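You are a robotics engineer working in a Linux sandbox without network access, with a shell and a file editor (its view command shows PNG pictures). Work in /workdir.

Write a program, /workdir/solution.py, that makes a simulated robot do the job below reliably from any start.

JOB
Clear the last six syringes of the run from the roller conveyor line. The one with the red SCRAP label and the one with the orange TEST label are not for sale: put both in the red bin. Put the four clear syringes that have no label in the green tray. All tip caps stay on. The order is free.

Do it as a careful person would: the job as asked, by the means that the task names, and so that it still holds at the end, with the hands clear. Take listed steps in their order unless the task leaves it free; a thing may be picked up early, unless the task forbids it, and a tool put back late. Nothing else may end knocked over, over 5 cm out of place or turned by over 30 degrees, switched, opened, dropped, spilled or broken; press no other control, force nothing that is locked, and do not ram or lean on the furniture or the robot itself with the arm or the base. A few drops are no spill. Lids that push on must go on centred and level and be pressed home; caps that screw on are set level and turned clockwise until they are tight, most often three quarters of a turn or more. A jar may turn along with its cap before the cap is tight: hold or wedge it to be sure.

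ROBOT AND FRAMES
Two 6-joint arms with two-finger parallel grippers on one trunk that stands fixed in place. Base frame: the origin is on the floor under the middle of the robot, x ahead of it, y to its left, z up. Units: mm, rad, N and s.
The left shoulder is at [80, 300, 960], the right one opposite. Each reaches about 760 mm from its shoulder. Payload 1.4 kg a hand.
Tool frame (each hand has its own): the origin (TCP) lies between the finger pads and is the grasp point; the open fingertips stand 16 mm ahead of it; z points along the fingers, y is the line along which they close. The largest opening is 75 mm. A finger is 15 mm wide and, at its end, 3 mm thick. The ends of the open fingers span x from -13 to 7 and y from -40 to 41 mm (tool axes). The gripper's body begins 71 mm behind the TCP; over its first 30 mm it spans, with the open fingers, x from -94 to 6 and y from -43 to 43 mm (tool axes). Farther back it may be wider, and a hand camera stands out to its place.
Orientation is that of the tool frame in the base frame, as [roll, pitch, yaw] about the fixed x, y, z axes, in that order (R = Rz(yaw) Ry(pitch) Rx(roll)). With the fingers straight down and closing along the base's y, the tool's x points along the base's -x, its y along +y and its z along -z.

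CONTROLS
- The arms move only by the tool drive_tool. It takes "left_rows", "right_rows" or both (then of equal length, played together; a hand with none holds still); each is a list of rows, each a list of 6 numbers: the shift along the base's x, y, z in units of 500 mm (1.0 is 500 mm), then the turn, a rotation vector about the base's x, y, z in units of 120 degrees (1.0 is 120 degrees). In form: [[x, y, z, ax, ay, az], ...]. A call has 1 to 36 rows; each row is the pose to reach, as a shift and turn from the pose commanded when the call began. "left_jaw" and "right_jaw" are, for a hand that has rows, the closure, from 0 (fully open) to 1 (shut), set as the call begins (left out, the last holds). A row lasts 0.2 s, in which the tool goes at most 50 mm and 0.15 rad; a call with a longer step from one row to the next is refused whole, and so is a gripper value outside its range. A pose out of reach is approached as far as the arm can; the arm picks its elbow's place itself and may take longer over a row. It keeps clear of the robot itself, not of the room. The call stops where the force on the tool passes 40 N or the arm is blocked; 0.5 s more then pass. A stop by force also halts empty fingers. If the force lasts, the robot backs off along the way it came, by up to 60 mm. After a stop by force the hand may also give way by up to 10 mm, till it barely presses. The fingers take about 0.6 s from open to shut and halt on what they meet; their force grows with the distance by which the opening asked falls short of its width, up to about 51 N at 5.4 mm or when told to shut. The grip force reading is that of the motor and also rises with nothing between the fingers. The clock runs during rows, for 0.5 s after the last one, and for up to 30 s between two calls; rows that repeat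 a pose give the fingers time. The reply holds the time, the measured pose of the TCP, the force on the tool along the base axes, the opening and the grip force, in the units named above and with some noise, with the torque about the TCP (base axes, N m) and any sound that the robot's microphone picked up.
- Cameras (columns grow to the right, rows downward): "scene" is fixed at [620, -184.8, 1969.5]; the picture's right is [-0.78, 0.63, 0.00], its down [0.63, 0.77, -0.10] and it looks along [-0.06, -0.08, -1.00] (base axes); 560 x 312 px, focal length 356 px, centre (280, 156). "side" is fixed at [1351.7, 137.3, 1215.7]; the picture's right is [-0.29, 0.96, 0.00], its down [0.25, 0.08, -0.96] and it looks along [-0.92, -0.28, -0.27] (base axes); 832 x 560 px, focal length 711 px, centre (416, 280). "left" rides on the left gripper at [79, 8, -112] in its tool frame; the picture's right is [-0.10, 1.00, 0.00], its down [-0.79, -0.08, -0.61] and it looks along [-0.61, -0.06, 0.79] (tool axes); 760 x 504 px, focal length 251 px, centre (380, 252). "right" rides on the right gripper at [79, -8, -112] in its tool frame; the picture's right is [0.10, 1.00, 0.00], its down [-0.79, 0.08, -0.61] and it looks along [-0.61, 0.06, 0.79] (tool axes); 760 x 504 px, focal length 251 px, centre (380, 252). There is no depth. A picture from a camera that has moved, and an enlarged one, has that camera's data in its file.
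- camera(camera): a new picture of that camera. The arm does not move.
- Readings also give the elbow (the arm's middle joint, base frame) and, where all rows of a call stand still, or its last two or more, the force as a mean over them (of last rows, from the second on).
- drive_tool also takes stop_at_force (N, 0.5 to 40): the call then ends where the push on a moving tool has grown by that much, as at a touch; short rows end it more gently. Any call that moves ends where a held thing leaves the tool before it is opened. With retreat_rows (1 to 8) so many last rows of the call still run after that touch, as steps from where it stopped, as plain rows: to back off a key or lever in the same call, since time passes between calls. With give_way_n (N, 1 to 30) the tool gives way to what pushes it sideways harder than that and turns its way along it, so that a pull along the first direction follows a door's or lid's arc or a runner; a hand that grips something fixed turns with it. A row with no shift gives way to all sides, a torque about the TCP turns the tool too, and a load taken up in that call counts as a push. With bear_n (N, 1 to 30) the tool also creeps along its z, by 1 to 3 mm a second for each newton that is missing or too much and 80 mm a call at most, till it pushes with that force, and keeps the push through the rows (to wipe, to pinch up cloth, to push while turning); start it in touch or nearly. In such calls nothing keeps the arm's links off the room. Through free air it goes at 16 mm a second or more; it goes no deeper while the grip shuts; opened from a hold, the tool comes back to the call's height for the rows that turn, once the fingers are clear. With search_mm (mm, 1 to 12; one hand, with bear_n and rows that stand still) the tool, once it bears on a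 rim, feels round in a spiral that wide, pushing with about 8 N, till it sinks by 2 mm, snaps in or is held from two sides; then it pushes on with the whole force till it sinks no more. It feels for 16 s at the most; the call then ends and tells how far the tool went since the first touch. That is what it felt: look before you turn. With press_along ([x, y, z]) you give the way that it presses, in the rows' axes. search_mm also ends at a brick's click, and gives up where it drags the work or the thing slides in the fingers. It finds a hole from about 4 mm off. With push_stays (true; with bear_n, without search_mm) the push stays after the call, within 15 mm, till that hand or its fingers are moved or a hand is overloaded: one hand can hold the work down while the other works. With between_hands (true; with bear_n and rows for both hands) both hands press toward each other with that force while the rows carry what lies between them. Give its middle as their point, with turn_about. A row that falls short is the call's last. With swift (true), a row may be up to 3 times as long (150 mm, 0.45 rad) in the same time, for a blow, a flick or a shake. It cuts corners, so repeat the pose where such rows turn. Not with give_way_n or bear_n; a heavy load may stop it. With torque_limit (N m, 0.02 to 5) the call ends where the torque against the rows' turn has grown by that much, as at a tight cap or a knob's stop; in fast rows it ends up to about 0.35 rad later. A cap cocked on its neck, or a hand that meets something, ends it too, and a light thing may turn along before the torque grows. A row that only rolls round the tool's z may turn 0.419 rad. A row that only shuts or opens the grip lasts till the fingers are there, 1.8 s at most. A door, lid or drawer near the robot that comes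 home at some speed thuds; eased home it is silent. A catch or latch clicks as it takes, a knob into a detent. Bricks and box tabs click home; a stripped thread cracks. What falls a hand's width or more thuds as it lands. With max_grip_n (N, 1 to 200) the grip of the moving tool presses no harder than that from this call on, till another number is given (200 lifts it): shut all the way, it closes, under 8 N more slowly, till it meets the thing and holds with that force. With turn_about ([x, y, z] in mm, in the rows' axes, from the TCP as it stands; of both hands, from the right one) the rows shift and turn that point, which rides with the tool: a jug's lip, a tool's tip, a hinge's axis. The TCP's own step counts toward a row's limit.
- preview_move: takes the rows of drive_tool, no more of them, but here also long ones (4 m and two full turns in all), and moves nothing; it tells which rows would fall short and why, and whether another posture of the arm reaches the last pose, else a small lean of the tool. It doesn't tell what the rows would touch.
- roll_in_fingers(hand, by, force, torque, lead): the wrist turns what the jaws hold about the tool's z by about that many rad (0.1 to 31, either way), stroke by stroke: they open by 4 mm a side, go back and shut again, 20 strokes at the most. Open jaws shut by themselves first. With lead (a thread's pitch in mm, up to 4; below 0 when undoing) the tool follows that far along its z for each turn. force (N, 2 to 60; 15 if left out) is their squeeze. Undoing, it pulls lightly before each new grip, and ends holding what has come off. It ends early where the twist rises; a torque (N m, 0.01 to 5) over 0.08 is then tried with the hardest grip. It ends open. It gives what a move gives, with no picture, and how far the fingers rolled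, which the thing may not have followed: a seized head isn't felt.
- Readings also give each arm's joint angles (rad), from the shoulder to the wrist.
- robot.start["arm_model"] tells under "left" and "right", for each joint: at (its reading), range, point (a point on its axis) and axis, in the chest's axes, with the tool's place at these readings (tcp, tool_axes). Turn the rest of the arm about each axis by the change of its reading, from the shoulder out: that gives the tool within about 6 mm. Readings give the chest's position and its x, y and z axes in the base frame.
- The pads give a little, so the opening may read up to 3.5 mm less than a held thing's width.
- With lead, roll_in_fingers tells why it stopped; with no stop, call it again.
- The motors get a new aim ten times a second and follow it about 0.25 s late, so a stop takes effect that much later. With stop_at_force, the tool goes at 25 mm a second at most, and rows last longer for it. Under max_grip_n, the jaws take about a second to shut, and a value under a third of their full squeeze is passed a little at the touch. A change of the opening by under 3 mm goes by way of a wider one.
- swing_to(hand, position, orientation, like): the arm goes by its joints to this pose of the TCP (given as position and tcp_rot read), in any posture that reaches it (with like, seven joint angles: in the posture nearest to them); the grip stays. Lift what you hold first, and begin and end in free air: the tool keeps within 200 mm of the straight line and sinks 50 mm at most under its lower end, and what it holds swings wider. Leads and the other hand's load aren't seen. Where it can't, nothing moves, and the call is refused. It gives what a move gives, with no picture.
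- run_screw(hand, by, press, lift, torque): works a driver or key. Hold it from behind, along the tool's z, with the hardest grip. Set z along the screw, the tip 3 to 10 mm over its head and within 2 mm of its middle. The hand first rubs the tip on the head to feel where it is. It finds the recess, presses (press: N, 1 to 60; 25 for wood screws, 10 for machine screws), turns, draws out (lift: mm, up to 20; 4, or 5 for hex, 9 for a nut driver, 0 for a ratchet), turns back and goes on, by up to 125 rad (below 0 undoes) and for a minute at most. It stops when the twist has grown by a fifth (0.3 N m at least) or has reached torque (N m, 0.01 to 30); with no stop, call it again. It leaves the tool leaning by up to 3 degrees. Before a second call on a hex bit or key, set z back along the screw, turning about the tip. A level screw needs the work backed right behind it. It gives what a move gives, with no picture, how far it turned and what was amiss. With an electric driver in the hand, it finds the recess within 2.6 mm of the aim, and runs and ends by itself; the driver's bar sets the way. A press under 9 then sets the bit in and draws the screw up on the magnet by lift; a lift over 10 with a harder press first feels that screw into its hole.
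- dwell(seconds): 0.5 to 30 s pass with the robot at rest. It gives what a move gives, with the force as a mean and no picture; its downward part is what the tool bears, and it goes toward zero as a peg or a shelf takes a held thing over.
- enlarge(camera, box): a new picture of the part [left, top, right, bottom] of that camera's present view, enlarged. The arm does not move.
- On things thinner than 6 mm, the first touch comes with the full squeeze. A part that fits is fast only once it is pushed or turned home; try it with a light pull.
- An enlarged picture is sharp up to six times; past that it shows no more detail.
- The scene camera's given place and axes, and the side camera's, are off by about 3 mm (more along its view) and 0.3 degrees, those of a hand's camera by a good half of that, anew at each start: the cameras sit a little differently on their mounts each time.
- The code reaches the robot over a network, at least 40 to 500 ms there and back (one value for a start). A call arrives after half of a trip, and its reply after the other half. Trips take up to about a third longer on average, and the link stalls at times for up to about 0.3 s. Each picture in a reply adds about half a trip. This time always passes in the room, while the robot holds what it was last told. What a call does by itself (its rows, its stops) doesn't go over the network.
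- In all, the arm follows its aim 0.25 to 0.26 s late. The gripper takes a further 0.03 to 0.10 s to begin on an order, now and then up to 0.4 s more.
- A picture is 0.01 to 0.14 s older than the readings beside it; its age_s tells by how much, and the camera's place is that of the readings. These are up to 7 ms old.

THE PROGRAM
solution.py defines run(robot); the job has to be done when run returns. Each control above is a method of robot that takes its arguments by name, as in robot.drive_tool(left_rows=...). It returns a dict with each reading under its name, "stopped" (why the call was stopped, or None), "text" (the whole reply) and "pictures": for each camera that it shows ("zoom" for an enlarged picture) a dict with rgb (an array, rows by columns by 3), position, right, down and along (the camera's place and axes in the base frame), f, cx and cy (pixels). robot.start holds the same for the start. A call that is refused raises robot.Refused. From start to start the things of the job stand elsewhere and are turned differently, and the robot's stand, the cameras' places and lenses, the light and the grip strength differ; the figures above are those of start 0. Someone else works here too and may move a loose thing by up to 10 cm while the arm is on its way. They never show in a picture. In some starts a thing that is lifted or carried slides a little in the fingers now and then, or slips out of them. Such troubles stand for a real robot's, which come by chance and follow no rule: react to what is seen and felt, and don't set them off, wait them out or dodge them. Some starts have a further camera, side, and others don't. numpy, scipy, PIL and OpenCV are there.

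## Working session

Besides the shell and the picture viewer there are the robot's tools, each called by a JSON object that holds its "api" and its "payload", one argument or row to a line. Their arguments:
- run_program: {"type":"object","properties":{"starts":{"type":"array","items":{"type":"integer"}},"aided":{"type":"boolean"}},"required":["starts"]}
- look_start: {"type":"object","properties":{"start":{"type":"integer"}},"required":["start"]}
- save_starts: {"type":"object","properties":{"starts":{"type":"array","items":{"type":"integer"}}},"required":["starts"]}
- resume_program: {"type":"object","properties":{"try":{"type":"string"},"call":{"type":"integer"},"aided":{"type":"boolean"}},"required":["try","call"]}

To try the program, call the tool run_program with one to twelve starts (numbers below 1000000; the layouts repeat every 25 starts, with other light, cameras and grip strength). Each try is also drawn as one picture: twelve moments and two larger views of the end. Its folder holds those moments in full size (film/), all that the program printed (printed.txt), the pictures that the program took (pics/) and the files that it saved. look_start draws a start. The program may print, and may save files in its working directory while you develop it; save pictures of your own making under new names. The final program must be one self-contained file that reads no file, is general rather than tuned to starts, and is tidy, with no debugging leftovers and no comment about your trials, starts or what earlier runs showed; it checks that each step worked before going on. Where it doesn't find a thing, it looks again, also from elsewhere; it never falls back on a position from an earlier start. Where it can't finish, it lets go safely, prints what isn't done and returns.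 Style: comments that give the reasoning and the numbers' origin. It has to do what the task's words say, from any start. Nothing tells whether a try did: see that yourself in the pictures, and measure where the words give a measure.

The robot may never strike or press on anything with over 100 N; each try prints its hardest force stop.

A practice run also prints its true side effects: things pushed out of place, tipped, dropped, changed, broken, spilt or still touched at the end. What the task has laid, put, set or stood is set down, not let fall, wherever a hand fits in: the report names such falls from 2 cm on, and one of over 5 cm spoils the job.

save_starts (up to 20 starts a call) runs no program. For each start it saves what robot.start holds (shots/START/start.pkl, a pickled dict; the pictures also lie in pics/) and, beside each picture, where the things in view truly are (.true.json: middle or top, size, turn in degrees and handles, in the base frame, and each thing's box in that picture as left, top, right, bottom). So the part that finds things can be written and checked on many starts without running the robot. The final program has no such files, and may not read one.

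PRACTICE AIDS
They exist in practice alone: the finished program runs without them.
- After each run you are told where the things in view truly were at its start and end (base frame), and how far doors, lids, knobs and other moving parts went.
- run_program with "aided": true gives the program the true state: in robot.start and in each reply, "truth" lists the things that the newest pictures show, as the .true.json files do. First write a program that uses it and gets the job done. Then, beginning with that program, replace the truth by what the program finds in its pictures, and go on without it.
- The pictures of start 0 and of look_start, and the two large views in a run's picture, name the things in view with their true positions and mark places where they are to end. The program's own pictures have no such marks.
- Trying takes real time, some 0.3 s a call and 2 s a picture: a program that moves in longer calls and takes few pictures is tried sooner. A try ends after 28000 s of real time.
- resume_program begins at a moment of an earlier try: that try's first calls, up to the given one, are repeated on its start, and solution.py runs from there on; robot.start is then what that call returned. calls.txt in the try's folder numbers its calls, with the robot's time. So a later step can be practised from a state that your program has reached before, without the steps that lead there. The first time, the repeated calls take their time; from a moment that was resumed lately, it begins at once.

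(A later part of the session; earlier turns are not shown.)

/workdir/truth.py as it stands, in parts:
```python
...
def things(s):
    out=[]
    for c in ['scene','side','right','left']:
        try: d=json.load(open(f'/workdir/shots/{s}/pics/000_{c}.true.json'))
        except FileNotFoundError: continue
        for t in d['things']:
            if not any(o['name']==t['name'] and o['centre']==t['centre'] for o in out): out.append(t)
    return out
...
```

```bash
cd /workdir; cat src/b_arm.py; cat src/c_vision.py
```

```text
# ---------------------------------------------------------------- reach and clearance

class Reach:
    """Closed-form inverse kinematics of the right arm, from the robot's own arm model.

    The first joint swings an upright plane, the next three pitch within it, and the last two
    axes cross in the wrist point, which is fixed in the tool frame."""

    def __init__(self, start):
        model = start["arm_model"]["right"]
        real = [i for i, axis in enumerate(model["axis"]) if np.any(axis)]
        at, self.limits, point, axis = (np.array(model[key], float)[real]
                                        for key in ("at", "range", "point", "axis"))
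        chest = pose(np.array(start["chest axes"]).T, start["chest position"])
        point, axis = carry(chest, point), unit(axis) @ chest[:3, :3].T
        tool = chest @ pose(np.array(model["tool_axes"]).T, model["tcp"])
        wrist = point[5] + axis[5] * ((point[4] - point[5]) @ axis[5])
        self.wrist = place_in(tool, wrist)
        self.foot = point[0]
        outward = np.cross(axis[1], UP)
        chain = np.array([point[1], point[2], point[3], wrist]) - self.foot
        chain = chain @ outward + 1j * chain[:, 2]      # the arm's plane as complex numbers
        self.shoulder, self.links = chain[0], np.abs(np.diff(chain))
        self.zero = np.zeros(6)
        self.zero = at - self.joints(tool)[0]

    def joints(self, T):
        """Joint angles (elbow up) for tool poses, and the stretch left in the arm (mm)."""
        x, z = T[..., :3, 0], T[..., :3, 2]
        wrist = T[..., :3, :3] @ self.wrist + T[..., :3, 3] - self.foot
        outward = unit(wrist * [1, 1, 0])
        across = np.cross(UP, outward)
        last = unit(np.sum(z * outward, -1)[..., None] * outward + z[..., 2:] * UP)
        hand = np.sum(last * outward, -1) + 1j * last[..., 2]
        upper, lower, short = self.links
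        span = np.sum(wrist * outward, -1) + 1j * wrist[..., 2] - short * hand - self.shoulder
        bend = np.arccos(np.clip((abs(span) ** 2 - upper ** 2 - lower ** 2) / (2 * upper * lower), -1, 1))
        rise = np.angle(span) + np.arctan2(lower * np.sin(bend), upper + lower * np.cos(bend))
        fifth = np.cross(across, last)
        q = np.stack([np.arctan2(outward[..., 1], outward[..., 0]), -rise, bend,
                      rise - bend - np.angle(hand), -np.arcsin(np.clip(np.sum(z * across, -1), -1, 1)),
                      np.arctan2(np.sum(np.cross(fifth, x) * z, -1), np.sum(fifth * x, -1))], -1)
        middle = self.limits.mean(1)
        return wrap(q + self.zero - middle) + middle, upper + lower - abs(span)

    def slack(self, T):
        """How far poses are from the edge of the workspace, in mm. A joint's spare angle counts
        by a lever of 150 mm, about the distance from the wrist to the fingertips."""
        q, stretch = self.joints(T)
        spare = np.minimum(q - self.limits[:, 0], self.limits[:, 1] - q).min(-1)
        return np.minimum(stretch, 150 * spare)

    def bearing(self, p):
        """Heading from places back to the arm's foot: there the last joint is in mid-range."""
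        return np.arctan2(self.foot[1] - p[..., 1], self.foot[0] - p[..., 0])

    def leaned(self, T, slack):
        """The poses, each leaned outward about its TCP just enough to have that much slack."""
        axis = np.cross(UP, unit((self.foot - T[:, :3, 3]) * [1, 1, 0]))
        leans = np.arange(0, 60, 0.5) * DEG
        tries = pose(turn(axis[:, None] * leans[:, None]) @ T[:, None, :3, :3], T[:, None, :3, 3])
        return tries[np.arange(len(T)), np.minimum(self.slack(tries), slack).argmax(1)]


# A finger's outline in the tool frame, measured in pictures: for some heights z, its edge on
# the camera's side, its sloping back edge, and its thickness.
FINGER_Z = np.array([-55.0, -44.0, -31.0, -12.0, 16.0])
FINGER_FRONT = np.array([12.0, 11.0, 10.0, 8.4, 6.0])
FINGER_BACK = np.array([-92.0, -67.0, -47.0, -29.0, -6.0])
FINGER_THICK = np.array([19.0, 15.5, 11.0, 5.5, 2.5])
TIP = np.array([0.0, 0.0, 16.0])


def hand_points(opening):
    """Points on the fingers, the gripper's body, the camera and its rod, in the tool frame."""
    points = []
    for z in (16, 13, 10, 6, 2, -3, -9, -16, -24, -33, -44, -55):
        front, back, thick = (np.interp(z, FINGER_Z, v) for v in (FINGER_FRONT, FINGER_BACK, FINGER_THICK))
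        for side in (-1, 1):
            y = side * (opening / 2 + thick)
            points.append(polyline([[back, y, z], [front, y, z]], 6 if z > 0 else 16))
    points.append(polyline([[8, -45, -66], [8, 45, -66], [-94, 45, -66], [-94, -45, -66], [8, -45, -66]], 13))
    points.append(polyline([[-14, -5, -114], [72, -8, -114]], 11))
    points.append(np.array([(x, y, z) for y in (-19, -8, 3)
                            for x, z in ((71, -120), (89, -106), (102, -123), (84, -137))]))
    return np.concatenate(points)


def block(T, x, y, half_x, half_y, top):
    """An upright obstacle, placed in the frame T: middle, heading, half sizes and top height."""
    return [*carry(T, np.array([[x, y, 0.0]]))[0, :2], heading_of(T), half_x, half_y, top]


def box_blocks(T, size):
    x, y, top = size[0] / 2, size[1] / 2, TABLE_Z + size[2]
    return ([block(T, 0, 0, x, y, TABLE_Z + WALL)]
            + [block(T, s * (x - WALL / 2), 0, WALL / 2, y, top) for s in (-1, 1)]
            + [block(T, 0, s * (y - WALL / 2), x, WALL / 2, top) for s in (-1, 1)])


def lift_needed(points, margin, blocks):
    """How far each set of points must rise to stay `margin` clear of all blocks and the table.
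    Blocks reach down to the floor, so a pose that is clear can also be left straight upward."""
    points = points.astype(np.float32)
    ground = np.full(points.shape[:-1], TABLE_Z, np.float32)
    for x, y, heading, half_x, half_y, top in np.float32(blocks):
        dx, dy, c, s = points[..., 0] - x, points[..., 1] - y, np.cos(heading), np.sin(heading)
        over = (abs(c * dx + s * dy) < half_x + margin) & (abs(c * dy - s * dx) < half_y + margin)
        ground[over] = np.maximum(ground[over], top)
    return (ground + margin - points[..., 2]).max(-1)


# ---------------------------------------------------------------- pictures

LIGHT, BLUE, GREEN, RED = range(4)      # the channels of View.features


class View:
    """A picture with its camera. `correction` takes the camera from its given place to its real one."""

    def __init__(self, picture, correction=np.eye(4)):
        axes = np.column_stack([picture[key] for key in ("right", "down", "along")])
        self.camera = correction @ pose(Rotation.from_matrix(axes).as_matrix(), picture["position"])
        self.eye = self.camera[:3, 3]
        self.f = picture["f"]
        self.centre = np.array([picture["cx"], picture["cy"]]) - 0.5    # arrays index pixel middles
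        self.rgb = picture["rgb"]
        self.size = np.array(self.rgb.shape[1::-1])
        # Logarithms turn contrasts into differences that do not depend on the exposure; the
        # offset keeps the grain of black parts small. Barrels and both labels are light in the
        # red channel, where the rollers are dark.
        r, g, b = cv2.split(np.log(cv2.GaussianBlur(np.float32(self.rgb), (0, 0), 0.7) + 25))
        self.features = cv2.merge([r, b, np.minimum(g - r, g - b), r - np.maximum(g, b)])

    def depth(self, points):
        return (points - self.eye) @ self.camera[:3, 2]

    def pixels(self, points):
        local = (points - self.eye) @ self.camera[:3, :3]
        return self.centre + self.f * local[..., :2] / np.maximum(local[..., 2:], 1.0)

    def shows(self, points, border=0):
        px = self.pixels(points)
        return (self.depth(points) > 15) & np.all((px >= border) & (px <= self.size - 1 - border), -1)

    def on_plane(self, px, z):
        rays = np.insert((px - self.centre) / self.f, 2, 1.0, -1) @ self.camera[:3, :3].T
        return self.eye + rays * (z - self.eye[2]) / rays[..., 2:]


def sample(image, px):
    px = np.float32(px)
    return cv2.remap(image, px[..., 0], px[..., 1], cv2.INTER_LINEAR, borderMode=cv2.BORDER_REPLICATE)


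@dataclass
class Edges:
    """Points at which a model expects an edge, with the edge's normal in the picture. A step has
    `gain` x `channel` higher on the inner side; a ridge is a thin light line of that half width."""
    points: np.ndarray
    normals: np.ndarray
    channel: np.ndarray
    gain: np.ndarray
    ridge: np.ndarray

    @staticmethod
    def along(view, corners, spacing, channel, gain, ridge=0.0):
        """Edges along a line that runs clockwise round its thing in the picture, `spacing` px apart."""
        fine = polyline(corners, 0.5)
        steps = np.diff(view.pixels(fine), axis=0)
        length = np.linalg.norm(steps, axis=1) * view.shows(fine[1:], 3)
        marks = np.flatnonzero(np.diff(np.cumsum(length) // spacing, prepend=0))
        normals = steps[marks] @ [[0, -1], [1, 0]] / length[marks, None]
        same = np.ones(len(marks))
        return Edges(fine[marks], normals, np.full(len(marks), channel), gain * same,
                     ridge * view.f / view.depth(fine[marks]))

    @staticmethod
    def joined(parts):
        return Edges(*(np.concatenate(v) for v in zip(*(vars(part).values() for part in parts))))

    def only(self, chosen):
        return Edges(*(v[chosen] for v in vars(self).values()))


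def silhouette(view, points):
    """The closed, clockwise line of those points of a convex solid that bound it in the picture."""
    points = points[view.depth(points) > 15]
    if len(points) < 3:
        return points[:0]
    order = cv2.convexHull(np.float32(view.pixels(points)), returnPoints=False).ravel()
    return points[np.append(order, order[0])]


def painted(view, things):
    """A picture of which thing (1, 2, ...; each a list of convex solids) covers each pixel."""
    image = np.zeros(view.size[::-1], np.uint8)
    for number, solids in enumerate(things, 1):
        for solid in solids:
            line = silhouette(view, solid)
            if len(line):
                cv2.fillConvexPoly(image, np.int32(np.round(view.pixels(line) * 4)), number, shift=2)
    return image


def look_up(image, px):
    px = np.clip(np.round(px).astype(int), 0, np.array(image.shape[1::-1]) - 1)
    return image[px[..., 1], px[..., 0]]


def outlines(view, things, spacing=6):
    """The visible outlines of things, each given as (convex solids, channel, gain)."""
    things = sorted(things, key=lambda thing: -np.linalg.norm(thing[0][0].mean(0) - view.eye))
    owner = painted(view, [thing[0] for thing in things])
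    parts = []
    for number, (solids, channel, gain) in enumerate(things, 1):
        for solid in solids:
            line = silhouette(view, solid)
            if len(line):
                edges = Edges.along(view, line, spacing, channel, gain)
                px, out = view.pixels(edges.points), 2.5 * edges.normals
                parts.append(edges.only((look_up(owner, px - out) == number) & (look_up(owner, px + out) < number)))
    return Edges.joined(parts) if parts else None


def revolved(T, profile):
    """A convex solid of revolution about T's x axis, from (x, radius) pairs."""
    angles = np.arange(24) * 15 * DEG
    return carry(T, np.array([(x, r * np.cos(a), r * np.sin(a)) for x, r in profile for a in angles]))


# Barrel with its shoulder, tip cap, and flange with the plunger's disc; x points to the cap.
SYRINGE_PARTS = (((-66, BARREL_R), (30, BARREL_R), (34.5, 7.5), (37.5, 4.5)),
                 ((37.5, 4.2), (72, 3.1), (HALF_LENGTH, 1.8)),
                 ((-HALF_LENGTH, 12), (-68, FLANGE_R), (-65.5, FLANGE_R)))


def syringe_solids(T):
    return [revolved(T, part) for part in SYRINGE_PARTS]


def roller_solid(line, number):
    profile = ((-ROLLER_HALF, 9), (1.5 - ROLLER_HALF, ROLLER_R), (ROLLER_HALF - 1.5, ROLLER_R), (ROLLER_HALF, 9))
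    return revolved(line @ level(0, number * PITCH, 0, 0), profile)


def hand_solids(T, opening):
    """Both fingers in convex slices, and the gripper's body. In pictures the gap between the
    fingers is 1.6 mm wider than the opening reads."""
    solids = [np.array(list(itertools.product((-94, 12), (-46, 46), (-58, -100))), float)]
    for side, i in itertools.product((-1, 1), range(len(FINGER_Z) - 1)):
        solids.append(np.array([(x[k], side * (opening / 2 + 0.8 + out * FINGER_THICK[k]), FINGER_Z[k])
                                for k in (i, i + 1) for x in (FINGER_FRONT, FINGER_BACK) for out in (0, 1)]))
    return [carry(T, solid) for solid in solids]


def rounded(size, inset, z):
    """A closed line `inset` mm inside a box's outer wall; the corners have a radius of 8 mm."""
    angles = np.linspace(0, np.pi / 2, 5)
    arcs = [np.c_[sx * (size[0] / 2 - 8) + (8 - inset) * np.cos(angles + k * np.pi / 2),
                  sy * (size[1] / 2 - 8) + (8 - inset) * np.sin(angles + k * np.pi / 2), np.full(5, z)]
            for k, (sx, sy) in enumerate(((1, 1), (-1, 1), (-1, -1), (1, -1)))]
    return np.concatenate(arcs + [arcs[0][:1]])


def box_edges(view, T, size, channel, gain, spacing=6):
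    """A box's outline against the table, and the light tops of its rim and of the tray's ribs.
    The outline's foot is left out, since the steel table mirrors the wall there."""
    solid = carry(T, np.concatenate([polyline(rounded(size, 0, z), 12) for z in (0, size[2] - 0.5)]))
    line = silhouette(view, solid)
    if not len(line):
        return None
    outline = Edges.along(view, line, spacing, channel, gain)
    parts = [outline.only(place_in(T, outline.points)[:, 2] > 0.3 * size[2])]
    ridges = [rounded(size, WALL / 2, size[2])]
    if size == TRAY_SIZE:
        ridges += [np.array([[-RIB_HALF, y, RIB_TOP], [RIB_HALF, y, RIB_TOP]]) for y in (-LANE, 0, LANE)]
    parts += [Edges.along(view, carry(T, ridge), spacing, LIGHT, 6.0, WALL / 2) for ridge in ridges]
    return Edges.joined(parts)


def responses(view, edges, reach):
    """How much the picture looks like each edge, 0 to 1, at offsets of -reach to reach px along
    its normal. Values saturate, so that a glint counts no more than a plain clear edge."""
    pad = 8
    offsets = np.arange(-reach - pad, reach + pad + 1)
    px = view.pixels(edges.points)[:, None] + offsets[:, None] * edges.normals[:, None]
    sideways = edges.normals[:, None] @ [[0, 1], [-1, 0]]
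    profile = sum(sample(view.features, px + k * sideways) for k in (-1.5, 0, 1.5)) / 3
    profile = profile[np.arange(len(px)), :, edges.channel] * edges.gain[:, None]
    at = np.arange(pad, len(offsets) - pad)[None]
    width = np.clip(np.round(edges.ridge + 1.5).astype(int), 2, pad)[:, None]

    def read(shift):
        return np.take_along_axis(profile, np.broadcast_to(at + shift, (len(px), at.size)), 1)

    above_both = read(0) - (read(-width) + read(width)) / 2 - abs(read(-width) - read(width)) / 3
    return np.tanh(np.maximum(np.where(edges.ridge[:, None] > 0, above_both, read(-1) - read(1)), 0))


@dataclass
class Fit:
    move: np.ndarray    # takes the model from where it was expected to where the picture shows it
    support: float      # the share of the model's edges that are then found in place
    count: int          # how many edges were in view


def twists(shifts=(), turns=()):
    """The ways in which a model may be off, as one standard deviation each: shifts in mm and
    rotation vectors in rad."""
    return np.array([[*v, 0, 0, 0] for v in shifts] + [[0, 0, 0, *v] for v in turns], float)


def fit_edges(view, edges_at, freedom, pivot):
    """Move a model until its edges lie on those of the picture.

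    edges_at(move) gives the edges of the moved model, and `freedom` the twists (about `pivot`)
    that are allowed. A random search over the whole freedom comes first, so that the least
    squares that follow do not settle on a neighbouring roller or rib."""
    def motion(amounts):
        twist = amounts @ freedom
        R = turn(twist[3:])
        return pose(R, pivot + twist[:3] - R @ pivot)

    amounts, random = np.zeros(len(freedom)), np.random.default_rng(0)
    for stage in range(3):
        edges = edges_at(motion(amounts))
        if edges is None or len(edges.points) < 20:
            return Fit(np.eye(4), 0.0, 0)
        rows, px = np.arange(len(edges.points)), view.pixels(edges.points)
        slope = np.stack([np.sum((view.pixels(carry(motion(0.01 * one), edges.points)) - px) * edges.normals, 1) / 0.01
                          for one in np.eye(len(freedom))], 1)
        reach = int(np.clip(2.5 * np.median(np.linalg.norm(slope, axis=1)) + 6, 8, 60)) if stage == 0 else 8
        response, offsets = responses(view, edges, reach), np.arange(-reach, reach + 1)
        step = np.zeros(len(freedom))
        if stage == 0:
            tries = random.normal(size=(3000, len(freedom)))
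            for blur in reach / np.array([7, 10, 14, 20, 28]):
                soft = cv2.GaussianBlur(np.pad(response, ((0, 0), (1, 1))), (int(3 * blur) * 2 + 3, 1), blur)
                soft -= soft.mean(1, keepdims=True)
                soft[:, [0, -1]] = 0
                reached = np.clip(np.round(tries @ slope.T).astype(int) + reach + 1, 0, 2 * reach + 2)
                score = soft[rows, reached].mean(1)
                best = tries[np.argsort(-score * np.exp(-np.sum(tries ** 2, 1) / 80))[:30]]
                jitter = blur * np.linalg.cholesky(np.linalg.inv(slope.T @ slope / len(rows) + blur ** 2 * np.eye(len(step))))
                tries = np.concatenate([best, np.repeat(best, 40, 0) + 0.5 * random.normal(size=(1200, len(step))) @ jitter.T])
            step = tries[0]
        for window in (3.0, 2.0, 1.5, 1.5):
            weight = response ** 3 * np.exp(-0.5 * ((offsets - (slope @ step)[:, None]) / window) ** 2)
            peak = np.clip(weight.argmax(1), 2, 2 * reach - 2)
            near = peak[:, None] + np.arange(-2, 3)
            local = np.take_along_axis(response, near, 1) ** 3 + 1e-9
            found = np.sum(local * offsets[near], 1) / local.sum(1)
            # Neighbouring edges share their errors, so each counts as if it were 2 px uncertain.
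            trust = response[rows, peak] * np.exp(-0.5 * ((found - slope @ step) / window) ** 2) / 2.0 ** 2
            step = np.linalg.solve(slope.T @ (trust[:, None] * slope) + np.eye(len(step)),
                                   slope.T @ (trust * found) - amounts)
        amounts = amounts + step
    in_place = (response[rows, peak] > 0.25) & (abs(found - slope @ step) < 1.5)
    return Fit(motion(amounts), float(in_place.mean()), len(rows))


# ---------------------------------------------------------------- finding things from above

class Plan:
    """A level plane of a view, resampled as a map: columns along x, rows along y."""

    def __init__(self, view, z, low, high, cell):
        self.low, self.cell = np.asarray(low, float), cell
        x, y = np.meshgrid(np.arange(low[0], high[0], cell), np.arange(low[1], high[1], cell))
        self.points = np.stack([x, y, np.full(x.shape, z)], -1)
        self.seen = view.shows(self.points)
        self.features = sample(view.features, view.pixels(self.points))

    def match(self, image, pattern, radius, headings):
        """The best fit of pattern(x, y), a function of a thing's own axes, over all places and
        the given headings: its score, place and heading."""
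        n = int(radius / self.cell)
        x, y = np.meshgrid(*[np.arange(-n, n + 1) * self.cell] * 2)
        best = (-np.inf, 0.0, 0.0, 0.0)
        for heading in headings:
            c, s = np.cos(heading), np.sin(heading)
            kernel = np.float32(pattern(c * x + s * y, c * y - s * x))
            score = cv2.filter2D(image * self.seen, -1, kernel / kernel[kernel > 0].sum(), borderType=cv2.BORDER_CONSTANT)
            _, top, _, (column, row) = cv2.minMaxLoc(score)
            best = max(best, (top, *self.points[row, column, :2], heading))
        return best


# The part of the room that the right arm can work in, with a border (x, y).
AREA = (np.array([0.0, -850.0]), np.array([1000.0, 350.0]))


@dataclass(frozen=True)
class Box:
    name: str
    size: tuple
    channel: int
    tint: float     # how far its colour channel lies above that of the grey table


TRAY = Box("green tray", TRAY_SIZE, GREEN, 0.14)
BIN = Box("red bin", BIN_SIZE, RED, 0.6)


def spot_box(view, box):
    """The rough pose of a box: a patch of its colour and size, with none of that colour round it."""
    plan = Plan(view, TABLE_Z + 0.7 * box.size[2], *AREA, 4.0)
    colour = plan.features[..., box.channel]
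    colour = np.clip((colour - np.median(colour[plan.seen])) / box.tint * 2 - 0.5, 0, 1)

    def pattern(x, y):
        outside = np.maximum(abs(x) - box.size[0] / 2, abs(y) - box.size[1] / 2)
        return (outside < 0) - 1.0 * ((outside >= 0) & (outside < 24))

    score, x, y, heading = plan.match(colour, pattern, 150, np.arange(0, 180, 5) * DEG)
    return level(x, y, TABLE_Z, heading) if score > 0.4 else None


def spot_line(view):
    """The rough frame of the conveyor: x along a roller, y along the line. Eleven rollers in a
    row, blue with dark gaps, are matched; nothing else in the room has their pitch."""
    plan = Plan(view, ROLLER_Z + 3, *AREA, 3.0)
    blueness = plan.features[..., BLUE] - plan.features[..., LIGHT]
    stripes = np.clip(blueness - np.median(blueness[plan.seen]), 0, 0.4)

    def pattern(x, y):
        return np.cos(2 * np.pi * y / PITCH) * (abs(x) < ROLLER_HALF) * (abs(y) < 5.5 * PITCH)

    score, x, y, heading = plan.match(stripes, pattern, 185, np.arange(0, 180, 2) * DEG)
    return level(x, y, ROLLER_Z, heading), score


PLANAR = (np.eye(3)[:2], UP[None])      # the shifts and the turn of a thing that stays on its surface
```

```bash
cd /workdir; cat lib.py; cat dv.py; cat tk.py; cat truth.py; cat mk.sh
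```

```text
import numpy as np
from scipy.spatial.transform import Rotation as Rot
class Kin:
    def __init__(s,start,side='right'):
        m=start['arm_model'][side]; C=np.array(start['chest axes']).T; c=np.array(start['chest position'])
        k=[i for i,a in enumerate(m['axis']) if np.linalg.norm(a)>0.5]
        s.k=k
        s.q0=np.array(m['at'])[k]; s.lim=np.array(m['range'])[k]
        s.pt=np.array(m['point'])[k]@C.T+c; s.ax=np.array(m['axis'])[k]@C.T; s.ax/=np.linalg.norm(s.ax,axis=1)[:,None]
        s.p0=C@m['tcp']+c; s.R0=Rot.from_matrix(C@np.array(m['tool_axes']).T).as_matrix()
        s.K=np.array([[[0,-a[2],a[1]],[a[2],0,-a[0]],[-a[1],a[0],0]] for a in s.ax]); s.K2=s.K@s.K
    def fk(s,q):
        R=np.eye(3); t=np.zeros(3); P=np.empty((6,3)); A=np.empty((6,3))
        for i in range(6):
            P[i]=R@s.pt[i]+t; A[i]=R@s.ax[i]
            d=q[i]-s.q0[i]; Ri=np.eye(3)+np.sin(d)*s.K[i]+(1-np.cos(d))*s.K2[i]
            t=t+R@(s.pt[i]-Ri@s.pt[i]); R=R@Ri
        return R@s.p0+t,R@s.R0,P,A
    def ik(s,p,R,q,n=60):
        q=np.array(q,float)
        for _ in range(n):
            pp,RR,P,A=s.fk(q)
            e=np.r_[p-pp,200*Rot.from_matrix(R@RR.T).as_rotvec()]
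            if np.linalg.norm(e)<0.05: break
            J=np.r_[np.cross(A,pp-P).T,200*A.T]
            dq=J.T@np.linalg.solve(J@J.T+25*np.eye(6),e)
            q=np.clip(q+dq*min(1,0.4/np.abs(dq).max()),s.lim[:,0],s.lim[:,1])
        return q,np.linalg.norm(e)

import pickle, cv2
def proj(p,X):
    d=np.asarray(X,float)-p['position']; z=d@p['along']
    return np.stack([p['cx']+p['f']*(d@p['right'])/z, p['cy']+p['f']*(d@p['down'])/z],-1)
def tool(xyaw,alpha,beta):
    x=np.array([np.cos(xyaw),np.sin(xyaw),0]); z=np.array([0,0,-1.]); R=np.c_[x,np.cross(z,x),z]
    return R@Rot.from_euler('XY',[beta,alpha]).as_matrix()
def toold(a,b,c): return tool(*np.radians([a,b,c]))
def rv(R): return Rot.from_matrix(R).as_rotvec()
LOG=[]
class Arm:
    def __init__(s,robot):
        s.r=robot; s.K=Kin(robot.start); s.take(robot.start); s.sum=np.zeros(3)
        s.sum=s.p.copy()
    def take(s,r):
        s.last=r; s.p=np.array(r['right_position']); s.R=Rot.from_euler('xyz',r['right_tcp_rot']).as_matrix(); s.q=np.array(r['right_joint angles'])[s.K.k]
    def play(s,poses,tgt,hold=1,**kw):
        rows=[list(map(float,np.r_[(p-s.p)/500,rv(R@s.R.T)/np.radians(120)])) for p,R in poses]
        s.sum=s.sum+poses[-1][0]-s.p
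        r=s.r.drive_tool(right_rows=rows+rows[-1:]*hold,**kw); s.take(r)
        print('t %.1f'%r['time'],'go',tgt[0].round(1),'err',(s.p-tgt[0]).round(1),np.degrees(rv(s.R@tgt[1].T)).round(1),'cmd-p',(s.sum-s.p).round(1),'F',r['right_ft_force'],r.get('right_mean force'),'w',r['right_width'],r['right_finger_force'],r['stopped'])
        return r
    def go(s,p,R=None,step=20,**kw):
        p=np.array(p,float); R=s.R if R is None else R
        d=p-s.p; w=rv(R@s.R.T)
        n=int(max(1,np.ceil(np.linalg.norm(d)/step),np.ceil(np.linalg.norm(w)/0.12)))
        return s.play([(s.p+d*(i+1)/n,Rot.from_rotvec(w*(i+1)/n).as_matrix()@s.R) for i in range(n)],(p,R),**kw)
    def jgo(s,p,R,**kw):
        p=np.array(p,float); q,e=s.K.ik(p,R,s.q,200); print('ik',q.round(2),round(e,1))
        for n in range(1,35):
            P=[s.K.fk(s.q+(q-s.q)*i/n)[:2] for i in range(n+1)]
            if all(np.linalg.norm(a[0]-b[0])<35 and np.linalg.norm(rv(a[1]@b[1].T))<0.12 for a,b in zip(P,P[1:])): break
        return s.play(P[1:],(p,R),**kw)
    def jaw(s,v,n=4,**kw):
        r=s.r.drive_tool(right_rows=[[0]*6]*n,right_jaw=v,**kw); s.take(r)
        print('jaw',v,s.p,'F',r['right_ft_force'],r.get('right_mean force'),'w',r['right_width'],r['right_finger_force'],r['stopped']); return r
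    def shot(s,cam,tag,X=None,half=None):
        if X is None: r=s.r.camera(camera=cam); z=r['pictures'][cam]
        else:
            p=s.r.start['pictures'][cam] if cam!='right' else s.campic(); c=proj(p,X); H,W=p['rgb'].shape[:2]
            h=half*p['f']/((np.array(X)-p['position'])@p['along'])
            r=s.r.enlarge(camera=cam,box=[int(max(0,c[0]-h*W/H)),int(max(0,c[1]-h)),int(min(W,c[0]+h*W/H)),int(min(H,c[1]+h))]); z=r['pictures']['zoom']
        LOG.append(dict(tag=tag,cam=cam,pic=z,p=s.p,R=s.R,q=s.q,w=s.last['right_width'],truth=r.get('truth')))
        return r
    def campic(s):
        st=s.r.start; p=dict(st['pictures']['right']); R0=Rot.from_euler('xyz',st['right_tcp_rot']).as_matrix(); D=s.R@R0.T
        p['position']=s.p+D@(p['position']-st['right_position'])
        for k in('right','down','along'): p[k]=D@p[k]
        return p
def dump(): pickle.dump(LOG,open('log.pkl','wb'))
def syr(r,near):
    T=[t for t in r['truth'] if t['name'].endswith('syringe')]
    t=min(T,key=lambda t:np.linalg.norm(np.array(t['centre'])-near)); return t['centre'],t['yaw'],t['tilt']
import glob,pickle,time,sys
exec(''.join(open(f).read() for f in sorted(glob.glob('/workdir/src/[a-c]_*.py'))))
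from tk import sheet,save,lastrun,load
import truth as TR
def draw(view,edges,k=2,crop=None):
    im=cv2.resize(view.rgb,None,fx=k,fy=k,interpolation=cv2.INTER_CUBIC)
    if edges is not None:
        R=responses(view,edges,2)[:,1:4].max(1)
        for p,n,r,rd in zip((view.pixels(edges.points)+.5)*k-.5,edges.normals,R,edges.ridge):
            cv2.circle(im,tuple(np.int32(np.round(p))),1,((0,255,0) if not rd else (0,255,255)) if r>.25 else (255,0,255),-1)
    return im if crop is None else im[crop[1]*k:crop[3]*k,crop[0]*k:crop[2]*k]
def true_world(T):
    W={'syr':[]}
    ch=[t for t in T if t['name']=='roller chain'][0]; ax=-np.array(ch['axis']); ax=unit(ax); h=np.arctan2(ax[1],ax[0])+np.pi/2
    for t in T:
        if t['name'].endswith('syringe'):
            hh=np.radians(t['yaw'])+np.pi/2; hh=hh if np.cos(hh-h)>0 else hh+np.pi
            W['syr'].append((level(*t['centre'],hh)@level(9.5,0,0,0),t['name']))
        if t['name']=='syringe tray': W['tray']=level(*t['centre'][:2],TABLE_Z,np.radians(t['yaw']+90))
        if t['name']=='reject bin': W['bin']=level(*t['centre'][:2],TABLE_Z,np.radians(t['yaw']+90))
    L=level(*ch['centre'][:2],ROLLER_Z,h)
    ys=np.array([place_in(L,S[:3,3])[1] for S,_ in W['syr']]); ph=np.angle(np.exp(2j*np.pi*ys/PITCH).sum())/2/np.pi*PITCH
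    W['line']=L@level(0,ph+PITCH/2,0,0)
    for i,(S,n) in enumerate(W['syr']):
        l=place_in(W['line'],S[:3,3]); W['syr'][i]=(W['line']@level(l[0],(np.round(l[1]/PITCH-.5)+.5)*PITCH,VALLEY_Z-ROLLER_Z,0),n)
    return W
import numpy as np, cv2, json, pickle
from PIL import Image
def proj(p,X):
    d=np.asarray(X,float)-p['position']; z=d@p['along']
    return np.stack([p['cx']+p['f']*(d@p['right'])/z, p['cy']+p['f']*(d@p['down'])/z],-1)
def ray(p,u,v):
    return np.asarray(p['along'])+np.multiply.outer((np.asarray(u)-p['cx'])/p['f'],p['right'])+np.multiply.outer((np.asarray(v)-p['cy'])/p['f'],p['down'])
def hit(p,u,v,z):
    d=ray(p,u,v); return p['position']+d*((z-p['position'][2])/d[...,2])[...,None]
def ortho(p,c,z,w,h,res,yaw=0):
    a=np.array([np.cos(yaw),np.sin(yaw),0]); b=np.array([np.sin(yaw),-np.cos(yaw),0])
    U,V=np.meshgrid(np.arange(-w/2,w/2,res),np.arange(-h/2,h/2,res))
    X=np.array([c[0],c[1],z])+U[...,None]*a+V[...,None]*b
    q=(proj(p,X)-0.5).astype(np.float32)
    return cv2.remap(p['rgb'],q[...,0],q[...,1],cv2.INTER_CUBIC)
def load(path):
    p=json.load(open(path+'.json'))
    p={k:(np.array(v) if isinstance(v,list) else v) for k,v in p.items()}
    p['rgb']=np.array(Image.open(path+'.png').convert('RGB')); return p
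def grid(im,w,h,res,step=10):
    im=im.copy()
    for x in np.arange(-(w//2//step)*step,w/2,step):
        u=int(round((x+w/2)/res)); cv2.line(im,(u,0),(u,8 if x%50 else 20),(255,255,0),1)
        if x%20==0: cv2.putText(im,str(int(x)),(u-8,32),0,0.35,(255,255,0))
    for y in np.arange(-(h//2//step)*step,h/2,step):
        v=int(round((y+h/2)/res)); cv2.line(im,(0,v),(8 if y%50 else 20,v),(255,255,0),1)
        cv2.putText(im,str(int(y)),(22,v+4),0,0.35,(255,255,0))
    return im
def save(im,name): Image.fromarray(im).save('/workdir/view/'+name+'.png')
import glob
def lastrun(n=1): return sorted(glob.glob('/workdir/runs/*'))[-n]
def sheet(ims,cols,name,tags=None,scale=1):
    ims=[cv2.resize(i,None,fx=scale,fy=scale,interpolation=cv2.INTER_AREA) if scale!=1 else i for i in ims]
    h=max(i.shape[0] for i in ims); w=max(i.shape[1] for i in ims)
    M=np.zeros((h*((len(ims)+cols-1)//cols),w*cols,3),np.uint8)
    for k,i in enumerate(ims):
        y,x=h*(k//cols),w*(k%cols); M[y:y+i.shape[0],x:x+i.shape[1]]=i
        if tags: cv2.putText(M,str(tags[k]),(x+5,y+15),0,0.5,(255,255,0),1)
    save(M,name)
import json,pickle,numpy as np
def things(s):
    out=[]
    for c in ['scene','side','right','left']:
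        try: d=json.load(open(f'/workdir/shots/{s}/pics/000_{c}.true.json'))
        except FileNotFoundError: continue
        for t in d['things']:
            if not any(o['name']==t['name'] and o['centre']==t['centre'] for o in out): out.append(t)
    return out
def start(s): return pickle.load(open(f'/workdir/shots/{s}/start.pkl','rb'))
#!/bin/bash
cat lib.py $1 > solution.py
```

View /workdir/runs/006_start14/film.png

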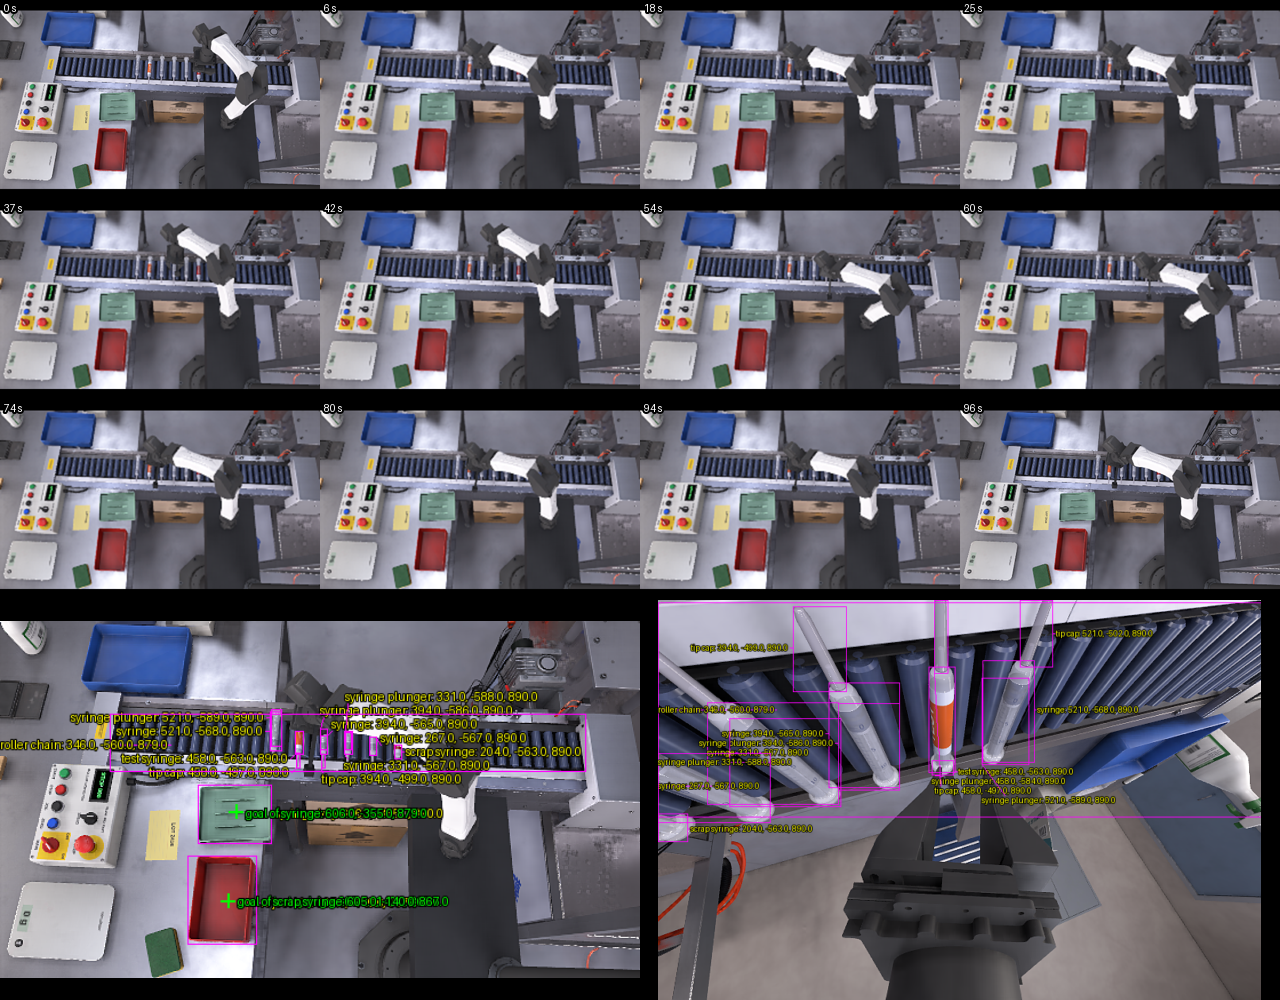

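```bash
cd /workdir; cat t_fit.py t_fing.py t_spot.py; cat e3.py; python -c "
import truth as T, json
for t in T.things(14): print(json.dumps(t))
"
```

```text
from dv import *
L=pickle.load(open('runs/005_start14/log.pkl','rb')); W=true_world(TR.things(14)); ims=[];tags=[]
for l in L:
    if l['cam']!='right': continue
    v=View(l['pic']); T=pose(l['R'],l['p']); hand=painted(v,[hand_solids(T,l['w']+3)])
    def free(e): return e.only(look_up(hand,v.pixels(e.points))==0)
    if l['tag'].startswith('tray'): f=lambda M: free(box_edges(v,M@W['tray'],TRAY_SIZE,GREEN,10))
    elif l['tag']=='bin': f=lambda M: free(box_edges(v,M@W['bin'],BIN_SIZE,RED,4))
    else:
        k=int(round(place_in(W['line'],l['p'])[1]/PITCH))
        f=lambda M: free(outlines(v,[([roller_solid(M@W['line'],i)],BLUE,4) for i in range(k-5,k+6)]+[(syringe_solids(M@S),LIGHT,4) for S,_ in W['syr']]))
    t=time.time(); F=fit_edges(v,f,twists(6*np.eye(3),3*DEG*np.eye(3)),l['p'])
    C=np.linalg.inv(F.move)
    print(l['tag'],'%.2f %d %.2fs'%(F.support,F.count,time.time()-t),((C@T)[:3,3]-l['p']).round(1),np.degrees(turn_of(C[:3,:3])).round(1))
    ims.append(draw(v,f(F.move),2,(150,0,610,260))); tags.append(l['tag'])
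sheet([ims[i] for i in (0,2,3,5,7,8)],2,'a')
from dv import *
ims=[];D=[]
for s in range(25):
    st=TR.start(s); v=View(st['pictures']['right']); T=pose(Rotation.from_euler('xyz',st['right_tcp_rot']).as_matrix(),st['right_position'])
    def f(M):
        e=outlines(v,[(hand_solids(M@T,st['right_width']),LIGHT,-5)],4)
        return e.only(place_in(M@T,e.points)[:,2]>-50)
    F=fit_edges(v,f,twists(3*np.eye(3)),T[:3,3])
    d=T[:3,:3].T@F.move[:3,3]; D.append(d)
    print(s,'%.2f %d'%(F.support,F.count),d.round(1),st['right_width'], place_in(T,v.eye).round(1))
    ims.append(draw(v,f(F.move),2,(180,190,580,360)))
print(np.mean(D,0),np.std(D,0))
sheet([ims[i] for i in (0,1,2,9,13,14,15,22)],2,'a')
from dv import *
for s in range(25):
    st=TR.start(s); v=View(st['pictures']['scene']); W=true_world(TR.things(s)); t=time.time(); out=[]
    for b,k in ((TRAY,'tray'),(BIN,'bin')):
        T=spot_box(v,b)
        if T is None: out.append('none'); continue
        def err(T): return '%5.1f %5.1f %5.1f'%(*(T[:2,3]-W[k][:2,3]),np.degrees(wrap(2*(heading_of(T)-heading_of(W[k])))/2))
        F=fit_edges(v,lambda M: box_edges(v,M@T,b.size,b.channel,1.4/b.tint,2),twists(8*PLANAR[0],5*DEG*PLANAR[1]),T[:3,3])
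        out.append(err(T)+' >'+err(F.move@T)+' %.2f'%F.support)
    T,sc=spot_line(v); l=place_in(W['line'],T[:3,3])
    print('%2d'%s,' | '.join(out),'| %.2f %5.1f %5.1f %4.0f %5.1f'%(sc,l[0],(l[1]+PITCH/2)%PITCH-PITCH/2,l[1],np.degrees(wrap(2*(heading_of(T)-heading_of(W['line'])))/2)),'%.1fs'%(time.time()-t))
def run(robot):
    a=Arm(robot)
    for S,al,be,F,ax in (([394,-567,890.],-30,0,20,10),([331,-566,890.],0,0,20,10),([267,-567,890.],-40,0,50,25),([458,-563,890.],-30,-20,20,10)):
        S=np.array(S); print('----',al,be,F)
        R=toold(90,al,be); tip=R@[6 if al<0 else 0,0,16]
        G=S+[0,ax,0]-tip
        a.jgo(G+[0,0,50],R,right_jaw=0.55,max_grip_n=F)
        a.go(G+[0,0,15],R); a.go(G+[0,0,15],R)
        for i in range(7):
            a.go(np.r_[G[:2],a.p[2]-3],R,hold=2)
        a.shot('right',f'down{al}'); a.shot('side',f'down{al}',S,45)
        a.jaw(1,7)
        a.shot('side',f'shut{al}',S,45)
        a.go(a.p+[0,0,45],R,step=8); r=a.shot('side',f'up{al}',S+[0,0,25],45); print(syr(r,S)); a.shot('right',f'up{al}')
        a.go(G+[0,0,3],R,step=8); a.jaw(0.6); a.go(G+[0,0,60],R)
    dump()
{"name": "syringe", "centre": [521.0, -568.0, 890.0], "size": [27.0, 27.0, 118.0], "yaw": 0.0, "tilt": 90, "foot_top_z": [872.0, 909.0], "box": [236, 79, 246, 113]}
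{"name": "syringe tray", "centre": [606.0, -355.0, 870.0], "size": [142.0, 176.0, 20.0], "yaw": -85.0, "tilt": 0, "foot_top_z": [860.0, 880.0], "box": [173, 143, 237, 194]}
{"name": "syringe", "centre": [394.0, -567.0, 890.0], "size": [27.0, 27.0, 118.0], "yaw": 0.0, "tilt": 90, "foot_top_z": [872.0, 909.0], "box": [280, 81, 289, 115]}
{"name": "syringe", "centre": [331.0, -566.0, 890.0], "size": [27.0, 27.0, 118.0], "yaw": 0.0, "tilt": 90, "foot_top_z": [872.0, 909.0], "box": [301, 82, 310, 117]}
{"name": "syringe", "centre": [267.0, -567.0, 890.0], "size": [27.0, 27.0, 118.0], "yaw": 0.0, "tilt": 90, "foot_top_z": [872.0, 909.0], "box": [322, 83, 331, 118]}
{"name": "test syringe", "centre": [458.0, -563.0, 890.0], "size": [27.0, 27.0, 118.0], "yaw": 180.0, "tilt": 90, "foot_top_z": [872.0, 909.0], "box": [258, 82, 266, 116]}
{"name": "reject bin", "centre": [605.0, -140.0, 897.0], "size": [125.0, 185.0, 75.0], "yaw": -179.0, "tilt": 0, "foot_top_z": [860.0, 935.0], "box": [164, 205, 224, 282]}
{"name": "scrap syringe", "centre": [204.0, -563.0, 890.0], "size": [27.0, 27.0, 118.0], "yaw": 180.0, "tilt": 90, "foot_top_z": [875.0, 906.0], "box": [345, 108, 351, 120]}
{"name": "syringe plunger", "centre": [204.0, -584.0, 890.0], "handles": [[204.0, -628.0, 890.0]], "moves": "slides", "axis": [0.0, -1.0, 0.0], "now": -0.0, "shut_open": [0.0, 66.0]}
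{"name": "tip cap", "centre": [203.0, -497.0, 890.0], "size": [9.0, 8.0, 37.0], "yaw": 180.0, "tilt": 90, "foot_top_z": [886.0, 895.0]}
{"name": "tip cap", "centre": [267.0, -501.0, 891.0], "size": [9.0, 8.0, 37.0], "yaw": 0.0, "tilt": 90, "foot_top_z": [885.0, 897.0]}
{"name": "syringe plunger", "centre": [267.0, -588.0, 890.0], "handles": [[267.0, -632.0, 890.0]], "moves": "slides", "axis": [0.0, -1.0, 0.0], "now": 0.0, "shut_open": [0.0, 66.0], "box": [322, 81, 330, 113]}
{"name": "tip cap", "centre": [331.0, -500.0, 891.0], "size": [9.0, 8.0, 37.0], "yaw": 0.0, "tilt": 90, "foot_top_z": [884.0, 897.0]}
{"name": "syringe plunger", "centre": [331.0, -587.0, 890.0], "handles": [[331.0, -632.0, 890.0]], "moves": "slides", "axis": [0.0, -1.0, 0.0], "now": 0.0, "shut_open": [0.0, 66.0], "box": [301, 80, 309, 112]}
{"name": "roller chain", "centre": [346.0, -560.0, 879.0], "moves": "slides", "axis": [-1.0, 0.0, 0.0], "now": -0.0, "shut_open": [-4.0, 36.0], "box": [96, 81, 512, 131]}
{"name": "tip cap", "centre": [394.0, -501.0, 891.0], "size": [9.0, 8.0, 37.0], "yaw": 0.0, "tilt": 90, "foot_top_z": [885.0, 897.0], "box": [281, 115, 284, 127]}
```

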